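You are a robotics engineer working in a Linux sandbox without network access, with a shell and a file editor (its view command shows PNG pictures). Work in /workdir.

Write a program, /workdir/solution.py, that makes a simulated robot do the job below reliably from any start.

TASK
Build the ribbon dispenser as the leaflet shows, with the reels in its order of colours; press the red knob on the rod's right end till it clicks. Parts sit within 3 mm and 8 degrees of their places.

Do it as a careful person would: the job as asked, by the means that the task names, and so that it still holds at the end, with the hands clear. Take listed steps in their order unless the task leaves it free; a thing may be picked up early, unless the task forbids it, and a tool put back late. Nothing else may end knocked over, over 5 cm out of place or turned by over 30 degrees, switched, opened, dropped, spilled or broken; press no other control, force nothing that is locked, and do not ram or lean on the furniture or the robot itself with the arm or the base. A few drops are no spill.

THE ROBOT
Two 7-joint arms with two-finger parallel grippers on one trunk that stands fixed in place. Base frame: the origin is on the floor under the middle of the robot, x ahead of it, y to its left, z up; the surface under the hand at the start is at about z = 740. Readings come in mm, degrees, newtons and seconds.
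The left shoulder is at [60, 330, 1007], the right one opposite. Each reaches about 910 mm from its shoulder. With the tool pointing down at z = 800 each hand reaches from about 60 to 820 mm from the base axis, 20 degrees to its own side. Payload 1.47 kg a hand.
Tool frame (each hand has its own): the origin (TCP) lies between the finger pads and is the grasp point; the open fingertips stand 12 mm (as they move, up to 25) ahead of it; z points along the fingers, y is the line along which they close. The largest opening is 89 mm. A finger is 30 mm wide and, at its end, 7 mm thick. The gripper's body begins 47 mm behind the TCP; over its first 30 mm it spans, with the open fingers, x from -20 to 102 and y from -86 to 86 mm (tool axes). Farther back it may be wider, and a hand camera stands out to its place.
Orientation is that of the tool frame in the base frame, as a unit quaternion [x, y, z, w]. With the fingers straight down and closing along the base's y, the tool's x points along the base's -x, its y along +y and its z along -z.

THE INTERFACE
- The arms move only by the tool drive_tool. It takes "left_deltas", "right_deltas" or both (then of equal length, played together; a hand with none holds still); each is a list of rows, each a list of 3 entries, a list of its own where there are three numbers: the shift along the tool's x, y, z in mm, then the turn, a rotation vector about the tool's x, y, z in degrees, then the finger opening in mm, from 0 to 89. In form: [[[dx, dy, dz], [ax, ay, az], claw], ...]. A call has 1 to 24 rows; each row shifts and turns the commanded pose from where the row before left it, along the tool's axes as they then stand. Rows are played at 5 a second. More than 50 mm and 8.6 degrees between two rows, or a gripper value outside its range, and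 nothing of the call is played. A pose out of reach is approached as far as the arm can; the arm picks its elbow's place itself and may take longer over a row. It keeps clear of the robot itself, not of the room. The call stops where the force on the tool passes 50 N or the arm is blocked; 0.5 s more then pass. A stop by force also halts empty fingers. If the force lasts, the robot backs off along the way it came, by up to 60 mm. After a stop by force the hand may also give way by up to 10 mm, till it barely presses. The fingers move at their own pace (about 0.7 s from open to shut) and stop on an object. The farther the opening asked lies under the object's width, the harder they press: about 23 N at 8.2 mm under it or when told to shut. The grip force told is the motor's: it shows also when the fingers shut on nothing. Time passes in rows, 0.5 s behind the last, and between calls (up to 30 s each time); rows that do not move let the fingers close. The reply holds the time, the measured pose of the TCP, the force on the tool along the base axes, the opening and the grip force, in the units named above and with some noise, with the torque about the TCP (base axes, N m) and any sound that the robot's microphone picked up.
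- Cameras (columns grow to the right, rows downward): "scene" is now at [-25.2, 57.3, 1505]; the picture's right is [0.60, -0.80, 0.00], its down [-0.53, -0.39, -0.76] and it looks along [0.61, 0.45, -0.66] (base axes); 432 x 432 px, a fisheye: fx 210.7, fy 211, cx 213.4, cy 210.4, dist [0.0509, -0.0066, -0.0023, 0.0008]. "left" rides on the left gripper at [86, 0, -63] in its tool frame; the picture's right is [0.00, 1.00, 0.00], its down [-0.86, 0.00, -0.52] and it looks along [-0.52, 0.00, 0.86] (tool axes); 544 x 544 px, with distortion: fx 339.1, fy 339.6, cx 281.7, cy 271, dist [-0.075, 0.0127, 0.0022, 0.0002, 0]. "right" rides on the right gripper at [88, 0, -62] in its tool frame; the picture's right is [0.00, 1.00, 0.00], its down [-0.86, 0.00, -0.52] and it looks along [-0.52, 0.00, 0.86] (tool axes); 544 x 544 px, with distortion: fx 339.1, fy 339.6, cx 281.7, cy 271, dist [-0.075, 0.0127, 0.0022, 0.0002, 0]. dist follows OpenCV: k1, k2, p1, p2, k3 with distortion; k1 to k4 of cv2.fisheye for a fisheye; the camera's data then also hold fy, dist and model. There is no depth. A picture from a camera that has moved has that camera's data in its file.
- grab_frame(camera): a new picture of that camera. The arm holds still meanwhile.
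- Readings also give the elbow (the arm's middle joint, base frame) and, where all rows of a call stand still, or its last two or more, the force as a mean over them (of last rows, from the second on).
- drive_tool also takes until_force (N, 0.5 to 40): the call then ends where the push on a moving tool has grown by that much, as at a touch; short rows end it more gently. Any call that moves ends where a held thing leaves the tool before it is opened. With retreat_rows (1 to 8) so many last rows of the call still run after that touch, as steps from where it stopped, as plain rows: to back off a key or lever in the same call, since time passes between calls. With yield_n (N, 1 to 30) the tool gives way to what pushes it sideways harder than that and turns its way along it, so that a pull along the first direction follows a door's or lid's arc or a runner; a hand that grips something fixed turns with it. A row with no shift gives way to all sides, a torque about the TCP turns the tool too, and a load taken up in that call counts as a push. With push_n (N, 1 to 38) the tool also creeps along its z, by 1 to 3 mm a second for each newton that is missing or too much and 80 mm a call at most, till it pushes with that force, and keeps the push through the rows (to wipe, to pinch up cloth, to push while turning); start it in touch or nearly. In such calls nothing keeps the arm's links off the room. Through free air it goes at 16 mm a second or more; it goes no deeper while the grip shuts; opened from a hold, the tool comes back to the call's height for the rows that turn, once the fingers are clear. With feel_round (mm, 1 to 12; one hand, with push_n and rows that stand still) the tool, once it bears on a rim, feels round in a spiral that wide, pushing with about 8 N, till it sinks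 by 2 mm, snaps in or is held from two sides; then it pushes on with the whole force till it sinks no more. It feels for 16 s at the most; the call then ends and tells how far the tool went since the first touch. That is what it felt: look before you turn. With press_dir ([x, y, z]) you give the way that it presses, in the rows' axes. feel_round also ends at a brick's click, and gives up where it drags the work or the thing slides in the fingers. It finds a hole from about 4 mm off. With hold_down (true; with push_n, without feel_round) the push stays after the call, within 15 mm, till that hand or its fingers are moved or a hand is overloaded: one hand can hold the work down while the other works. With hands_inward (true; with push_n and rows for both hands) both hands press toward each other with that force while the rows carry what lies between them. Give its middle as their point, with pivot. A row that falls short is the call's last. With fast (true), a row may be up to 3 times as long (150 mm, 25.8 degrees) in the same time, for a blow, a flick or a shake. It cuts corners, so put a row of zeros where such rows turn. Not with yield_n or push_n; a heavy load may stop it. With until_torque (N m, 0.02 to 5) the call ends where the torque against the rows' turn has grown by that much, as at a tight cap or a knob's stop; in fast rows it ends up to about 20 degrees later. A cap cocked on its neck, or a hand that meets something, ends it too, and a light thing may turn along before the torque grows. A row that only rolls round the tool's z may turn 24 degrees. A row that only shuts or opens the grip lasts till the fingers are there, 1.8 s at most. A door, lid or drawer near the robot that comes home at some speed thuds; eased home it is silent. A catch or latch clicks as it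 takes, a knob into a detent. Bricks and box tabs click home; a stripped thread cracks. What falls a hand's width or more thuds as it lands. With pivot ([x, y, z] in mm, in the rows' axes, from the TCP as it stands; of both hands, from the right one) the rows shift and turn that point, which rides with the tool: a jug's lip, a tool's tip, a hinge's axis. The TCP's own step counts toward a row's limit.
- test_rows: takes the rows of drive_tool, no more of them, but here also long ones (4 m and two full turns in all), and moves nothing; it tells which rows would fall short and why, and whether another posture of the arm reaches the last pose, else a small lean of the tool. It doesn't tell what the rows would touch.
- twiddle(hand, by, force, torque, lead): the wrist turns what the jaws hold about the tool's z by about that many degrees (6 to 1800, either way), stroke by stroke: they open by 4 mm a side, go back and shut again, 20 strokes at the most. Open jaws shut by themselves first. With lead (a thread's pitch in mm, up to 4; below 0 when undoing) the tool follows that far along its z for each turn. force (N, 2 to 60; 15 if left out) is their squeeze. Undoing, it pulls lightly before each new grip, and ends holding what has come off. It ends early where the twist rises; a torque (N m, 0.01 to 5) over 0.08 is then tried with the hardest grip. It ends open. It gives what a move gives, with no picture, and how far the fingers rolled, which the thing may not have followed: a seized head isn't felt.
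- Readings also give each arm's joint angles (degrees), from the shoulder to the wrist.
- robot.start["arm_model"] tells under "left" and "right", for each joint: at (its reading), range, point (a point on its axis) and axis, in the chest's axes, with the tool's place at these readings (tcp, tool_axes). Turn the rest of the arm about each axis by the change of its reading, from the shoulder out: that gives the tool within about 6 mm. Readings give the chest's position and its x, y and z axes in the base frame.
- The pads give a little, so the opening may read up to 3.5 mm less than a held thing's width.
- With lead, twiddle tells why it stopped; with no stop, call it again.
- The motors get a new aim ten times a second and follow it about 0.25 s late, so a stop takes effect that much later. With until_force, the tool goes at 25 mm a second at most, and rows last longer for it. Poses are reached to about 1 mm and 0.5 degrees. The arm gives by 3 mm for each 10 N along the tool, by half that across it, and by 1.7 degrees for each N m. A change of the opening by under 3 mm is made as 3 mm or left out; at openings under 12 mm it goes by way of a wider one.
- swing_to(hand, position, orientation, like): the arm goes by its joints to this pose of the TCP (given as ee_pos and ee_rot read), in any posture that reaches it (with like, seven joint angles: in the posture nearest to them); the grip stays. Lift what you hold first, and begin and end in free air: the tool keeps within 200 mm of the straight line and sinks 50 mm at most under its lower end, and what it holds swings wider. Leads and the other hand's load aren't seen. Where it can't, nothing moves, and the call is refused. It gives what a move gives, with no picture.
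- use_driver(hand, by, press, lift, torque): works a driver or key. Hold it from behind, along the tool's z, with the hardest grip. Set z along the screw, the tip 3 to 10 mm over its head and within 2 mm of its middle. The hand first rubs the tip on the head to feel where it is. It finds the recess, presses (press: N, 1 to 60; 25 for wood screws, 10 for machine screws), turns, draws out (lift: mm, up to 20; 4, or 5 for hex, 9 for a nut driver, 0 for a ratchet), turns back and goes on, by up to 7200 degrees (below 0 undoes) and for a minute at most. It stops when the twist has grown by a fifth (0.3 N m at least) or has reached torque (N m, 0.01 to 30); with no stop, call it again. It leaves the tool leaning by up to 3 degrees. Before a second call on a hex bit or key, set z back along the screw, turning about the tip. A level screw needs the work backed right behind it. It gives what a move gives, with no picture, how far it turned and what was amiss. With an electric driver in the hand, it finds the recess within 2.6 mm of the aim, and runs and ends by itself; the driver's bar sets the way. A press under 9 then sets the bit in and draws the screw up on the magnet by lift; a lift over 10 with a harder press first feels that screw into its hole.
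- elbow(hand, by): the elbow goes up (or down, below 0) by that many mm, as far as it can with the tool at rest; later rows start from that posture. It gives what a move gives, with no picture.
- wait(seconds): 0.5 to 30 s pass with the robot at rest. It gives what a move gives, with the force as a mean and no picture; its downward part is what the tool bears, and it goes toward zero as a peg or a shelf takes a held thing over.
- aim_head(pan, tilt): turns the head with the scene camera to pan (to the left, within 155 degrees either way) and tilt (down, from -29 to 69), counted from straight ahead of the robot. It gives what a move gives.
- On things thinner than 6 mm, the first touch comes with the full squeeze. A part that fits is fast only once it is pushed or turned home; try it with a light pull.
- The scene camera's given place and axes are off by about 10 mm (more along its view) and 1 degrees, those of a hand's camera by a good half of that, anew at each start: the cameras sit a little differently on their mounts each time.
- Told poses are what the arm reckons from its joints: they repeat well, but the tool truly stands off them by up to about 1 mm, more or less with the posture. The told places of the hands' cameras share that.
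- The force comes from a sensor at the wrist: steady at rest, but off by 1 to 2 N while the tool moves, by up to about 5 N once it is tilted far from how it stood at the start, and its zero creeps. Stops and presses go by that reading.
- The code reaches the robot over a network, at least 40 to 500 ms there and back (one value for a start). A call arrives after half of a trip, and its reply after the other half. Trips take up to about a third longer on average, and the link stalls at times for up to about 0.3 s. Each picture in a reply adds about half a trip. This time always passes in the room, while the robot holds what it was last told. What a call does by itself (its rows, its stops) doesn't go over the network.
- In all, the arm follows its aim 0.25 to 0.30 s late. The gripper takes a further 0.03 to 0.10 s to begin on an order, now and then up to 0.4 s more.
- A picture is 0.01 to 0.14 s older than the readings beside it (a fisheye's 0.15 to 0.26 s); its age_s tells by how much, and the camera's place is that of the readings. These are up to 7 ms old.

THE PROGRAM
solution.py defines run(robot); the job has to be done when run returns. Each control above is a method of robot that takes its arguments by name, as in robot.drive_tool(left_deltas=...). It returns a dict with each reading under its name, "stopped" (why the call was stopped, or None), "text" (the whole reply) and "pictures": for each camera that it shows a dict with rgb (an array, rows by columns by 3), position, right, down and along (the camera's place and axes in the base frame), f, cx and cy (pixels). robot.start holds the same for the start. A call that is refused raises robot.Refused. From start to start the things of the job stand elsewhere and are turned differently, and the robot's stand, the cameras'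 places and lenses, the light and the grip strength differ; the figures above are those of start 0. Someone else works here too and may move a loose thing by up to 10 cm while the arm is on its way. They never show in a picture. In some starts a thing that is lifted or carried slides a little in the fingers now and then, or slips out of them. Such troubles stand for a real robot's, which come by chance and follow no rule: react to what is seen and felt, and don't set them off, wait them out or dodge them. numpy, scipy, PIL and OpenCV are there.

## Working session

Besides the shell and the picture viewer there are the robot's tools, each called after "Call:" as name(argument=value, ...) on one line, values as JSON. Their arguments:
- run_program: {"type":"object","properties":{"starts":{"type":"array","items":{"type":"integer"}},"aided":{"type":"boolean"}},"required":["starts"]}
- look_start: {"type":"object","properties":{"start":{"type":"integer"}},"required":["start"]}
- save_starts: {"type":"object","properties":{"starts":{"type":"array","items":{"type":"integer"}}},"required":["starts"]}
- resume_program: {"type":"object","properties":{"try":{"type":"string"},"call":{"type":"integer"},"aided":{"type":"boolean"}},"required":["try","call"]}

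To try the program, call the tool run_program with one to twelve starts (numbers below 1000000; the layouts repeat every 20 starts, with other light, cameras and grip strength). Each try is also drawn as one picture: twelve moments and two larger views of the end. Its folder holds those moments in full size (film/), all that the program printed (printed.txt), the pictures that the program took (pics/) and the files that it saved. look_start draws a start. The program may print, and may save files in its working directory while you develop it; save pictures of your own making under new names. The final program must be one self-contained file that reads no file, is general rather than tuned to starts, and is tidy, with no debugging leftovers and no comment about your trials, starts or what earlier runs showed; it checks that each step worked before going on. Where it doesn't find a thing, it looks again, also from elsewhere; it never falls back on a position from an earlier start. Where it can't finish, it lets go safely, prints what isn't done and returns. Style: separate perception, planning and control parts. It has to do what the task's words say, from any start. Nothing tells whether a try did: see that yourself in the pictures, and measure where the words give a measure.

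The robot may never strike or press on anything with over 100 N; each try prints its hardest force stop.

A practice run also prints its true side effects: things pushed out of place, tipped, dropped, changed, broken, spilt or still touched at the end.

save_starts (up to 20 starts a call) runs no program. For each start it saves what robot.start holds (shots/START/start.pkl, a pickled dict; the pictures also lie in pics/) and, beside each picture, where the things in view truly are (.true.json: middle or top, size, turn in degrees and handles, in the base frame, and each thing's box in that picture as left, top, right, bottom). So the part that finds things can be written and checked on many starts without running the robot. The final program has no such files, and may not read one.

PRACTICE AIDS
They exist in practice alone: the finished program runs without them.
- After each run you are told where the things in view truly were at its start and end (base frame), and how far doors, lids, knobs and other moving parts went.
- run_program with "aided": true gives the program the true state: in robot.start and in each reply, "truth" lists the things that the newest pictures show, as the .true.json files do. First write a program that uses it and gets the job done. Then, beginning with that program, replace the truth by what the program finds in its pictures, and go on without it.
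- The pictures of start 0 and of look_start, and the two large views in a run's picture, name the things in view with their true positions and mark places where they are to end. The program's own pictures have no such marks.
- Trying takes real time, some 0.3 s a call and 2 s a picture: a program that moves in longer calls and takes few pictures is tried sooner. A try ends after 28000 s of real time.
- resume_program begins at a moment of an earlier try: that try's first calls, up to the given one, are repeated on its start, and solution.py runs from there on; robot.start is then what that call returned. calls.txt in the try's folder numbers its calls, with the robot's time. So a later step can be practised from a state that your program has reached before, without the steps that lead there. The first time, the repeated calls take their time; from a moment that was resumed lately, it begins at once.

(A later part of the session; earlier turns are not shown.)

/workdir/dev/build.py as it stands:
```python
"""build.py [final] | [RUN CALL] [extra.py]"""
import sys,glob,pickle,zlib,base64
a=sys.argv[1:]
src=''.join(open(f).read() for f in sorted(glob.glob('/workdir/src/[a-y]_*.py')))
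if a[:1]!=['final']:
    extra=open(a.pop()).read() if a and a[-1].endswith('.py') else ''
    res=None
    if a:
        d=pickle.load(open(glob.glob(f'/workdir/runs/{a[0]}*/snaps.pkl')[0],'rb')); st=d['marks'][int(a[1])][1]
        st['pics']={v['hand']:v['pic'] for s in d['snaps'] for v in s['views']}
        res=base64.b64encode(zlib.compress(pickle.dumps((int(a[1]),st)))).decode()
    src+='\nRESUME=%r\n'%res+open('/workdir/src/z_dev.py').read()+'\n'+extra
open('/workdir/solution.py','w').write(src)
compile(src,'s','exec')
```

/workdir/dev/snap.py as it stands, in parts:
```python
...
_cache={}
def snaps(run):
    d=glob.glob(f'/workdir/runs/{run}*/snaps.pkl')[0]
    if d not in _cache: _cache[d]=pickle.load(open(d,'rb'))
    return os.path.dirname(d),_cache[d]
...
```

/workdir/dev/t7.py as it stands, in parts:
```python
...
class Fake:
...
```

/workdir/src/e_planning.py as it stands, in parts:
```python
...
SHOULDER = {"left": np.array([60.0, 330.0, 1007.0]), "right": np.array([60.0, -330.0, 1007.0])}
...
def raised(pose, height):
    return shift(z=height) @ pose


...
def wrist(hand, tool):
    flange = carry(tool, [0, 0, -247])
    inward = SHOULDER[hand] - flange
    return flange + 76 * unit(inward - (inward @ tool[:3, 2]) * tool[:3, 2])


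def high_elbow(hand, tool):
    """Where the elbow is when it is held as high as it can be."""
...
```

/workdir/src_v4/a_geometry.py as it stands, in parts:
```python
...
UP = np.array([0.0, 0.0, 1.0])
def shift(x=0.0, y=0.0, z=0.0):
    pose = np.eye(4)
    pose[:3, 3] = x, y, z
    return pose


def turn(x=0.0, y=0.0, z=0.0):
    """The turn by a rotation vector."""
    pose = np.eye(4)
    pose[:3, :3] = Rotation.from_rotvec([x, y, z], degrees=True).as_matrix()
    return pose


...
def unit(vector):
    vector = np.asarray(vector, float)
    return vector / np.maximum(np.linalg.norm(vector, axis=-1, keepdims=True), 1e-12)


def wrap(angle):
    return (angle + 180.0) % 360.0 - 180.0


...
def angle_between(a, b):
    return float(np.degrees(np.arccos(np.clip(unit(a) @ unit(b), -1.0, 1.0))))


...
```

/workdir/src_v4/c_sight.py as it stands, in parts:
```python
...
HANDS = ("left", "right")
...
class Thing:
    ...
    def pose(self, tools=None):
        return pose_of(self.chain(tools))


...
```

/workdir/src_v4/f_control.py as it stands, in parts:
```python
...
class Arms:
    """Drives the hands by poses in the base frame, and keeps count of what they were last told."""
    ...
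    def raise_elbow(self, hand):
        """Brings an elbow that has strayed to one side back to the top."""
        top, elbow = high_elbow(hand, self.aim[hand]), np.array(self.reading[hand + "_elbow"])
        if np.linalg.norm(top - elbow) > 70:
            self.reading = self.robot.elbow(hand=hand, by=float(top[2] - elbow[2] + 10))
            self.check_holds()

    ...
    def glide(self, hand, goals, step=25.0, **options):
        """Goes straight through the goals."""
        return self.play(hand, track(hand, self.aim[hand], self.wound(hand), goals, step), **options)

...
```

View /workdir/pics/a.png

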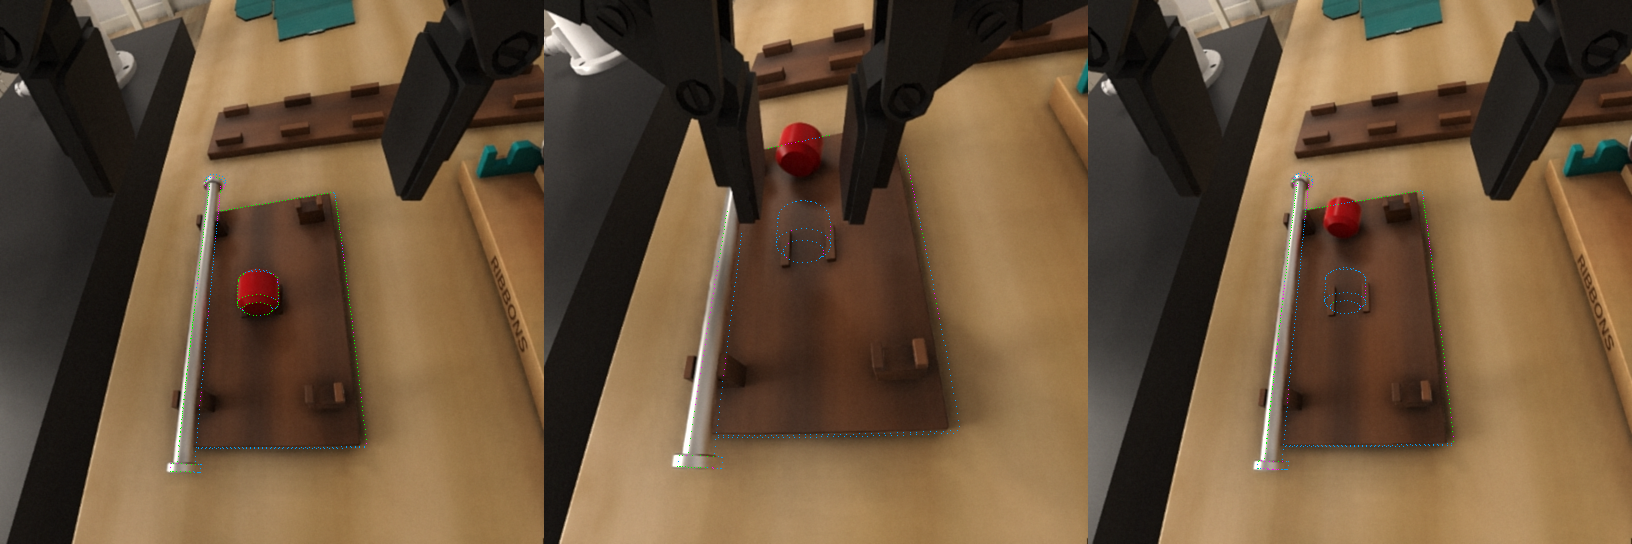

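```bash
cd /workdir; export OMP_NUM_THREADS=1; cat > dev/q.py <<'E'
exec(open('/workdir/dev/t10.py').read())
def bend(h,tool): return angle_between(wrist(h,tool)-high_elbow(h,tool),tool[:3,2])
rows=[]
for r in sorted(glob.glob('/workdir/runs/01[78]_*')+glob.glob('/workdir/runs/020_*')):
    try: d,D=snaps(os.path.basename(r))
    except Exception as e: continue
    lo={}
    for s in D['snaps']:
        rd=s['state']['reading']; A=Arms(Fake(rd))
        for h in HANDS:
            j=rd[h+'_joint angles']; b=bend(h,A.pose(h)); dev=np.linalg.norm(high_elbow(h,A.pose(h))-rd[h+'_elbow'])
            rows.append((j[5],b,dev,j[4]))
            if h not in lo or j[5]<lo[h][0]: lo[h]=(j[5],round(b),s['call'])
    print(os.path.basename(r),lo); _cache.clear()
R=np.array(rows); m=(R[:,0]>0)&(R[:,2]<70)
for a in range(0,100,10):
    k=m&(R[:,0]>=a)&(R[:,0]<a+10)
    if k.any(): print(a,k.sum(),np.percentile(R[k,1],[0,50,100]).round())
print('elbow dev',np.percentile(R[:,2],[50,90,99,100]).round(),'j5',np.percentile(np.abs(R[R[:,0]>0,3]),[50,90,99,100]))
E
python3 dev/q.py
```

```text
017_start20 {'left': (-23.5, 22, 504), 'right': (28.3, 41, 88)}
017_start21 {'left': (12.1, 25, 234), 'right': (27.6, 41, 248)}
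017_start22 {'left': (0.3, 29, 481), 'right': (27.4, 40, 417)}
017_start23 {'left': (-16.0, 21, 480), 'right': (27.2, 41, 96)}
017_start24 {'left': (-19.0, 21, 484), 'right': (27.7, 41, 86)}
017_start25 {'left': (-9.2, 24, 470), 'right': (30.0, 43, 111)}
017_start26 {'left': (0.0, 23, 483), 'right': (27.4, 40, 302)}
017_start27 {'left': (14.8, 27, 317), 'right': (30.9, 44, 61)}
017_start29 {'left': (28.3, 40, 291), 'right': (30.5, 44, 148)}
017_start30 {'left': (13.3, 26, 250), 'right': (19.5, 32, 216)}
017_start31 {'left': (7.9, 31, 474), 'right': (28.9, 44, 326)}
017_start32 {'left': (-0.1, 28, 447), 'right': (31.6, 45, 93)}
018_start27 {'left': (14.2, 27, 295), 'right': (27.2, 40, 434)}
018_start29 {'left': (-1.8, 28, 485), 'right': (26.7, 39, 424)}
018_start33 {'left': (-5.5, 25, 473), 'right': (28.1, 41, 94)}
018_start34 {'left': (15.0, 28, 306), 'right': (27.4, 40, 413)}
020_start41 {'left': (35.7, 48, 84), 'right': (29.1, 42, 130)}
020_start42 {'left': (8.8, 22, 831), 'right': (-73.2, 50, 1193)}
020_start43 {'left': (14.4, 26, 604), 'right': (16.9, 27, 486)}
020_start44 {'left': (13.6, 26, 383), 'right': (26.3, 39, 119)}
020_start45 {'left': (29.3, 45, 670), 'right': (22.2, 44, 214)}
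020_start46 {'left': (-94.8, 100, 981), 'right': (8.0, 16, 179)}
020_start47 {'left': (23.2, 36, 241), 'right': (25.7, 38, 403)}
020_start48 {'left': (40.1, 52, 218), 'right': (-55.7, 57, 233)}
020_start49 {'left': (20.0, 32, 972), 'right': (-45.8, 55, 1777)}
020_start50 {'left': (26.9, 29, 656), 'right': (-1.0, 32, 369)}
020_start51 {'left': (12.3, 22, 1131), 'right': (24.4, 38, 182)}
020_start52 {'left': (-0.8, 27, 603), 'right': (25.3, 39, 475)}
0 4 [16. 24. 25.]
10 48 [16. 28. 32.]
20 296 [25. 40. 45.]
30 1671 [30. 48. 57.]
40 2307 [43. 56. 65.]
50 1642 [49. 67. 73.]
60 2519 [63. 80. 83.]
70 608 [69. 87. 93.]
80 293 [ 89.  96. 102.]
90 237 [ 95. 108. 111.]
elbow dev [ 28.  62. 118. 483.] j5 [ 11.4  38.5  68.6 152.8]
```

```bash
cd /workdir; sed -n '225,232p;268,272p' runs/020_start48/calls.txt; cat > solution.py <<'E'
import numpy as np
def run(robot):
    s=robot.start
    def show(r): print({k:r[k] for k in r if k.startswith('right') and k not in ('right_moment',)}, r.get('stopped'), r.get('t'))
    show(s)
    print(robot.test_rows(right_deltas=[[[0,0,0],[0,0,0],0]])['text'][:200])
    p=s['right_ee_pos']; 
    r=robot.swing_to(hand='right',position=p,orientation=s['right_ee_rot'],like=[-16,0,0,110,0,75,41])
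    show(r); print(r['text'][:900])
E
```

```text
225 382.7 s drive_tool
226 382.9 s grab_frame
227 384.6 s drive_tool
228 386.6 s drive_tool
229 386.8 s grab_frame
230 387.8 s test_rows
231 392.1 s drive_tool
232 393.2 s elbow
268 454.4 s elbow
269 459.0 s drive_tool
270 460.3 s elbow
271 461.5 s drive_tool
272 469.9 s test_rows
```

Call:
resume_program(try="020_start48", call=270)

```text
start 48: the program crashed; ended at 461 s after 2 calls; force stops 0; side effects: ribbon upright is still touched; picture: runs/021_start48/film.png
truly, at the start (base frame, mm): dispenser board middle [539.0, -49.0, 750.0], turned -99.0 degrees; end cheek middle [440.0, -252.0, 771.0], turned -11.0 degrees; reel divider middle [406.0, -230.0, 771.0], turned -11.0 degrees; reel divider middle [480.0, -245.0, 771.0], turned -11.0 degrees; reel divider middle [518.0, -252.0, 771.0], turned -11.0 degrees; reel divider middle [592.0, -267.0, 771.0], turned -11.0 degrees; end cheek middle [552.0, -275.0, 771.0], turned -11.0 degrees; ribbon reel middle [529.0, 128.0, 778.0], turned -10.0 degrees; ribbon reel middle [369.0, 156.0, 778.0], turned 170.0 degrees; ribbon reel middle [582.0, 119.0, 778.0], turned 170.0 degrees; ribbon reel middle [476.0, 137.0, 778.0], turned 170.0 degrees; ribbon reel middle [423.0, 146.0, 778.0], turned 170.0 degrees; reel rod middle [372.0, -47.0, 764.0], turned 178.0 degrees; guide bar middle [308.0, -48.0, 764.0], turned 178.0 degrees; rod knob middle [340.0, -49.0, 759.0], turned 178.0 degrees; reel holder middle [476.0, 137.0, 747.0], turned -10.0 degrees
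truly, at the end (base frame, mm): dispenser board middle [538.0, -46.0, 750.0], turned -99.0 degrees; end cheek middle [522.0, -122.0, 771.0], turned -99.0 degrees; reel divider middle [556.0, -2.0, 771.0], turned -99.0 degrees; reel divider middle [371.0, -420.0, 939.0], turned 33.0 degrees; reel divider middle [519.0, -253.0, 771.0], turned -13.0 degrees; reel divider middle [593.0, -269.0, 771.0], turned -13.0 degrees; end cheek middle [546.0, 31.0, 771.0], turned -99.0 degrees; ribbon reel middle [529.0, 128.0, 778.0], turned -10.0 degrees; ribbon reel middle [369.0, 156.0, 778.0], turned 170.0 degrees; ribbon reel middle [582.0, 119.0, 778.0], turned 170.0 degrees; ribbon reel middle [476.0, 137.0, 778.0], turned 170.0 degrees; ribbon reel middle [423.0, 146.0, 778.0], turned 170.0 degrees; reel rod middle [372.0, -47.0, 764.0], turned 178.0 degrees; guide bar middle [308.0, -48.0, 764.0], turned 178.0 degrees; rod knob middle [340.0, -49.0, 759.0], turned 178.0 degrees; teal mailer middle [397.0, 455.0, 741.0], turned -90.0 degrees
truly, parts that move: teal mailer right wall top turns from 90 (shut) to 0 (open) degrees: -0 at the start, -0 to -0 on the way, -0 at the end
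{'right_ee_pos': [370.9, -420.7, 980.1], 'right_ee_rot': [0.878, -0.479, 0.001, 0.0], 'right_force': [-0.1, -0.1, 0.1], 'right_gripper_width': 6.1, 'right_finger_force': 27.3, 'right_joint angles': [-99.3, 11.9, 92.4, 114.5, 167.0, -66.3, -124.3], 'right_elbow': [101.9, -396.0, 1294.1]} None 460.3
every row is in reach
Traceback (most recent call last):
  File "solution.py", line 8, in run
    r=robot.swing_to(hand='right',position=p,orientation=s['right_ee_rot'],like=[-16,0,0,110,0,75,41])
Refused: it found no way there; nothing moved
```

```bash
cd /workdir; python3 dev/build.py final >/dev/null; python3 - <<'E'
s=open('solution.py').read(); s=s[:s.index('def run(robot)')]
s+='''
def run(robot):
    A=Arms(robot); h='right'
    def show(): print({k:A.reading[k] for k in A.reading if k.startswith(h) and k not in ('right_moment',)}, A.reading.get('stopped'), A.reading.get('t'))
    rest=A.pose(h); end=wrist(h,rest); axis=unit(np.cross(end-SHOULDER[h],UP))
    for a in (10,20,30,40,50):
        p=shift(*end)@turn(*axis*a)@shift(*-end)@rest
        try:
            A.reading=robot.swing_to(hand=h,position=p[:3,3].tolist(),orientation=Rotation.from_matrix(p[:3,:3]).as_quat().tolist(),like=[-16,0,0,110,0,60,41])
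        except robot.Refused as e:
            print(a,p[:3,3].round(),e); continue
        print(a); show(); A.aim[h]=A.pose(h); A.claw[h]=0
        print(A.glide(h,[rest])); show(); break
'''
open('solution.py','w').write(s)
E
```

```text
(no output)
```

Call:
resume_program(try="020_start48", call=270)

```text
start 48: the program ran to its end; ended at 461 s after 5 calls; force stops 0; side effects: ribbon upright is still touched; picture: runs/022_start48/film.png
truly, at the start (base frame, mm): dispenser board middle [539.0, -49.0, 750.0], turned -99.0 degrees; end cheek middle [440.0, -252.0, 771.0], turned -11.0 degrees; reel divider middle [406.0, -230.0, 771.0], turned -11.0 degrees; reel divider middle [480.0, -245.0, 771.0], turned -11.0 degrees; reel divider middle [518.0, -252.0, 771.0], turned -11.0 degrees; reel divider middle [592.0, -267.0, 771.0], turned -11.0 degrees; end cheek middle [552.0, -275.0, 771.0], turned -11.0 degrees; ribbon reel middle [529.0, 128.0, 778.0], turned -10.0 degrees; ribbon reel middle [369.0, 156.0, 778.0], turned 170.0 degrees; ribbon reel middle [582.0, 119.0, 778.0], turned 170.0 degrees; ribbon reel middle [476.0, 137.0, 778.0], turned 170.0 degrees; ribbon reel middle [423.0, 146.0, 778.0], turned 170.0 degrees; reel rod middle [372.0, -47.0, 764.0], turned 178.0 degrees; guide bar middle [308.0, -48.0, 764.0], turned 178.0 degrees; rod knob middle [340.0, -49.0, 759.0], turned 178.0 degrees; reel holder middle [476.0, 137.0, 747.0], turned -10.0 degrees
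truly, at the end (base frame, mm): dispenser board middle [538.0, -46.0, 750.0], turned -99.0 degrees; end cheek middle [522.0, -122.0, 771.0], turned -99.0 degrees; reel divider middle [556.0, -2.0, 771.0], turned -99.0 degrees; reel divider middle [371.0, -420.0, 939.0], turned 33.0 degrees; reel divider middle [519.0, -253.0, 771.0], turned -13.0 degrees; reel divider middle [593.0, -269.0, 771.0], turned -13.0 degrees; end cheek middle [546.0, 31.0, 771.0], turned -99.0 degrees; ribbon reel middle [529.0, 128.0, 778.0], turned -10.0 degrees; ribbon reel middle [369.0, 156.0, 778.0], turned 170.0 degrees; ribbon reel middle [582.0, 119.0, 778.0], turned 170.0 degrees; ribbon reel middle [476.0, 137.0, 778.0], turned 170.0 degrees; ribbon reel middle [423.0, 146.0, 778.0], turned 170.0 degrees; reel rod middle [372.0, -47.0, 764.0], turned 178.0 degrees; guide bar middle [308.0, -48.0, 764.0], turned 178.0 degrees; rod knob middle [340.0, -49.0, 759.0], turned 178.0 degrees; teal mailer middle [397.0, 455.0, 741.0], turned -90.0 degrees
10 [ 411. -432.  997.] it found no way there; nothing moved
20 [ 448. -443. 1021.] it found no way there; nothing moved
30 [ 480. -452. 1051.] it found no way there; nothing moved
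40 [ 506. -460. 1087.] it found no way there; nothing moved
50 [ 526. -466. 1127.] it found no way there; nothing moved
```

```bash
cd /workdir; python3 - <<'E'
s=open('solution.py').read(); s=s[:s.index('def run(robot)')]
s+='''
def run(robot):
    A=Arms(robot); h='right'
    def show(): print(*[A.reading[h+k] for k in ('_ee_pos','_joint angles','_elbow')], A.reading.get('stopped'), A.reading.get('t'))
    def swing(p,like):
        try:
            A.reading=robot.swing_to(hand=h,position=p[:3,3].tolist(),orientation=Rotation.from_matrix(p[:3,:3]).as_quat().tolist(),**(dict(like=like) if like else {}))
        except robot.Refused as e:
            print('  no',e); return False
        A.aim[h]=A.pose(h); show(); return True
    A.claw[h]=0
    rest=A.pose(h); end=wrist(h,rest); axis=unit(np.cross(end-SHOULDER[h],UP))
    P=lambda a: shift(*end)@turn(*axis*a)@shift(*-end)@rest
    def other():
        j=list(A.reading[h+'_joint angles']); j[4]-=180*np.sign(j[4]); j[5]=abs(j[5]); j[6]=wrap(j[6]+180); return [float(x) for x in j]
    print('same'); swing(raised(rest,20),None)
    print('flip here'); ok=swing(rest,other())
    for a in (15,30,45):
        if ok: break
        print(a,A.glide(h,[P(a)])); show(); ok=swing(P(a),other())
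    print(A.glide(h,[rest])); show(); A.raise_elbow(h); show()
    print('home'); swing(rest,[-16,0,0,110,0,60,41])
'''
open('solution.py','w').write(s)
E
```

```text
(no output)
```

Call:
resume_program(try="020_start48", call=270)

```text
start 48: the program ran to its end; ended at 471 s after 11 calls; force stops 0; side effects: ribbon upright is still touched; picture: runs/023_start48/film.png
truly, at the start (base frame, mm): dispenser board middle [539.0, -49.0, 750.0], turned -99.0 degrees; end cheek middle [440.0, -252.0, 771.0], turned -11.0 degrees; reel divider middle [406.0, -230.0, 771.0], turned -11.0 degrees; reel divider middle [480.0, -245.0, 771.0], turned -11.0 degrees; reel divider middle [518.0, -252.0, 771.0], turned -11.0 degrees; reel divider middle [592.0, -267.0, 771.0], turned -11.0 degrees; end cheek middle [552.0, -275.0, 771.0], turned -11.0 degrees; ribbon reel middle [529.0, 128.0, 778.0], turned -10.0 degrees; ribbon reel middle [369.0, 156.0, 778.0], turned 170.0 degrees; ribbon reel middle [582.0, 119.0, 778.0], turned 170.0 degrees; ribbon reel middle [476.0, 137.0, 778.0], turned 170.0 degrees; ribbon reel middle [423.0, 146.0, 778.0], turned 170.0 degrees; reel rod middle [372.0, -47.0, 764.0], turned 178.0 degrees; guide bar middle [308.0, -48.0, 764.0], turned 178.0 degrees; rod knob middle [340.0, -49.0, 759.0], turned 178.0 degrees; reel holder middle [476.0, 137.0, 747.0], turned -10.0 degrees
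truly, at the end (base frame, mm): dispenser board middle [538.0, -46.0, 750.0], turned -99.0 degrees; end cheek middle [522.0, -122.0, 771.0], turned -99.0 degrees; reel divider middle [556.0, -2.0, 771.0], turned -99.0 degrees; reel divider middle [371.0, -421.0, 939.0], turned 33.0 degrees; reel divider middle [519.0, -253.0, 771.0], turned -13.0 degrees; reel divider middle [593.0, -269.0, 771.0], turned -13.0 degrees; end cheek middle [546.0, 31.0, 771.0], turned -99.0 degrees; ribbon reel middle [529.0, 128.0, 778.0], turned -10.0 degrees; ribbon reel middle [369.0, 156.0, 778.0], turned 170.0 degrees; ribbon reel middle [582.0, 119.0, 778.0], turned 170.0 degrees; ribbon reel middle [476.0, 137.0, 778.0], turned 170.0 degrees; ribbon reel middle [423.0, 146.0, 778.0], turned 170.0 degrees; reel rod middle [372.0, -47.0, 764.0], turned 178.0 degrees; guide bar middle [308.0, -48.0, 764.0], turned 178.0 degrees; rod knob middle [340.0, -49.0, 759.0], turned 178.0 degrees; bobbin middle [352.0, -520.0, 759.0], turned 90.0 degrees
same
[371.1, -420.9, 1000.3] [-94.0, 31.6, 103.7, 114.0, 148.3, -76.4, -102.5] [100.9, -476.1, 1262.9] None 461.7
flip here
  no it found no way there; nothing moved
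15 None
[430.2, -437.2, 1008.2] [-96.7, 30.5, 107.0, 113.5, 140.5, -65.8, -100.2] [94.1, -470.1, 1266.9] None 463.4
  no it found no way there; nothing moved
30 None
[478.5, -452.8, 1051.7] [-102.7, 28.8, 113.7, 111.5, 134.6, -58.0, -98.2] [80.0, -460.0, 1274.1] None 465.1
  no it found no way there; nothing moved
45 None
[517.2, -462.3, 1106.2] [-112.9, 27.1, 124.6, 112.8, 126.1, -48.5, -91.5] [58.0, -444.9, 1281.2] None 466.9
  no it found no way there; nothing moved
None
[370.4, -421.0, 979.8] [-93.4, 32.0, 102.0, 116.8, 147.2, -73.6, -101.8] [102.9, -479.1, 1261.1] None 469.6
[370.7, -421.3, 980.0] [-99.0, 9.6, 90.3, 114.3, 169.3, -66.0, -127.0] [103.8, -385.9, 1295.9] None 471.0
home
  no it found no way there; nothing moved
```

```bash
cd /workdir; tail -3 runs/020_start48/calls.txt; sed -i "s/    A.claw\[h\]=0/    print(A.glide(h,[raised(A.aim[h],30)])); print('home first'); swing(A.aim[h],[-16,0,0,110,0,60,winding(h,A.aim[h])-180])/" solution.py
```

```text
278 482.0 s drive_tool
279 485.2 s drive_tool
280 486.2 s elbow
```

Call:
resume_program(try="020_start48", call=280)

```text
start 48: the program ran to its end; ended at 498 s after 6 calls; force stops 0; side effects: none; picture: runs/024_start48/film.png
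truly, at the start (base frame, mm): dispenser board middle [539.0, -49.0, 750.0], turned -99.0 degrees; end cheek middle [440.0, -252.0, 771.0], turned -11.0 degrees; reel divider middle [406.0, -230.0, 771.0], turned -11.0 degrees; reel divider middle [480.0, -245.0, 771.0], turned -11.0 degrees; reel divider middle [518.0, -252.0, 771.0], turned -11.0 degrees; reel divider middle [592.0, -267.0, 771.0], turned -11.0 degrees; end cheek middle [552.0, -275.0, 771.0], turned -11.0 degrees; ribbon reel middle [529.0, 128.0, 778.0], turned -10.0 degrees; ribbon reel middle [369.0, 156.0, 778.0], turned 170.0 degrees; ribbon reel middle [582.0, 119.0, 778.0], turned 170.0 degrees; ribbon reel middle [476.0, 137.0, 778.0], turned 170.0 degrees; ribbon reel middle [423.0, 146.0, 778.0], turned 170.0 degrees; reel rod middle [372.0, -47.0, 764.0], turned 178.0 degrees; guide bar middle [308.0, -48.0, 764.0], turned 178.0 degrees; rod knob middle [340.0, -49.0, 759.0], turned 178.0 degrees; reel holder middle [476.0, 137.0, 747.0], turned -10.0 degrees
truly, at the end (base frame, mm): dispenser board middle [538.0, -46.0, 750.0], turned -99.0 degrees; end cheek middle [522.0, -122.0, 771.0], turned -99.0 degrees; reel divider middle [556.0, -2.0, 771.0], turned -99.0 degrees; reel divider middle [439.0, -20.0, 767.0], turned 33.0 degrees; reel divider middle [519.0, -253.0, 771.0], turned -13.0 degrees; reel divider middle [593.0, -269.0, 771.0], turned -13.0 degrees; end cheek middle [546.0, 31.0, 771.0], turned -99.0 degrees; ribbon reel middle [529.0, 128.0, 778.0], turned -10.0 degrees; ribbon reel middle [369.0, 156.0, 778.0], turned 170.0 degrees; ribbon reel middle [582.0, 119.0, 778.0], turned 170.0 degrees; ribbon reel middle [476.0, 137.0, 778.0], turned 170.0 degrees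; ribbon reel middle [423.0, 146.0, 778.0], turned 170.0 degrees; reel rod middle [372.0, -47.0, 764.0], turned 178.0 degrees; guide bar middle [308.0, -48.0, 764.0], turned 178.0 degrees; rod knob middle [340.0, -49.0, 759.0], turned 178.0 degrees; teal mailer middle [397.0, 455.0, 741.0], turned -90.0 degrees
None
home first
[369.9, -420.5, 1003.8] [-16.9, -30.4, 0.4, 139.0, 0.4, 71.3, 95.8] [-38.0, -300.0, 1286.0] None 493.6
same
[370.1, -420.4, 1023.7] [-18.9, -30.7, 2.1, 136.0, 1.2, 74.6, 94.9] [-37.9, -293.9, 1286.0] None 494.6
flip here
[370.4, -420.6, 1003.7] [-19.0, -30.3, 2.2, 138.9, 1.3, 71.3, 94.9] [-36.0, -295.1, 1287.0] None 495.6
None
[368.9, -420.3, 1003.8] [-19.0, -30.6, 2.2, 139.2, 1.3, 71.4, 94.9] [-38.1, -294.0, 1286.0] None 496.8
[368.9, -420.3, 1003.8] [-19.0, -30.6, 2.2, 139.2, 1.3, 71.4, 94.9] [-38.1, -294.0, 1286.0] None 496.8
home
[369.7, -420.6, 1004.1] [-39.5, -32.4, 19.0, 138.7, 10.7, 72.4, 85.8] [-17.9, -244.1, 1281.2] None 498.1
```

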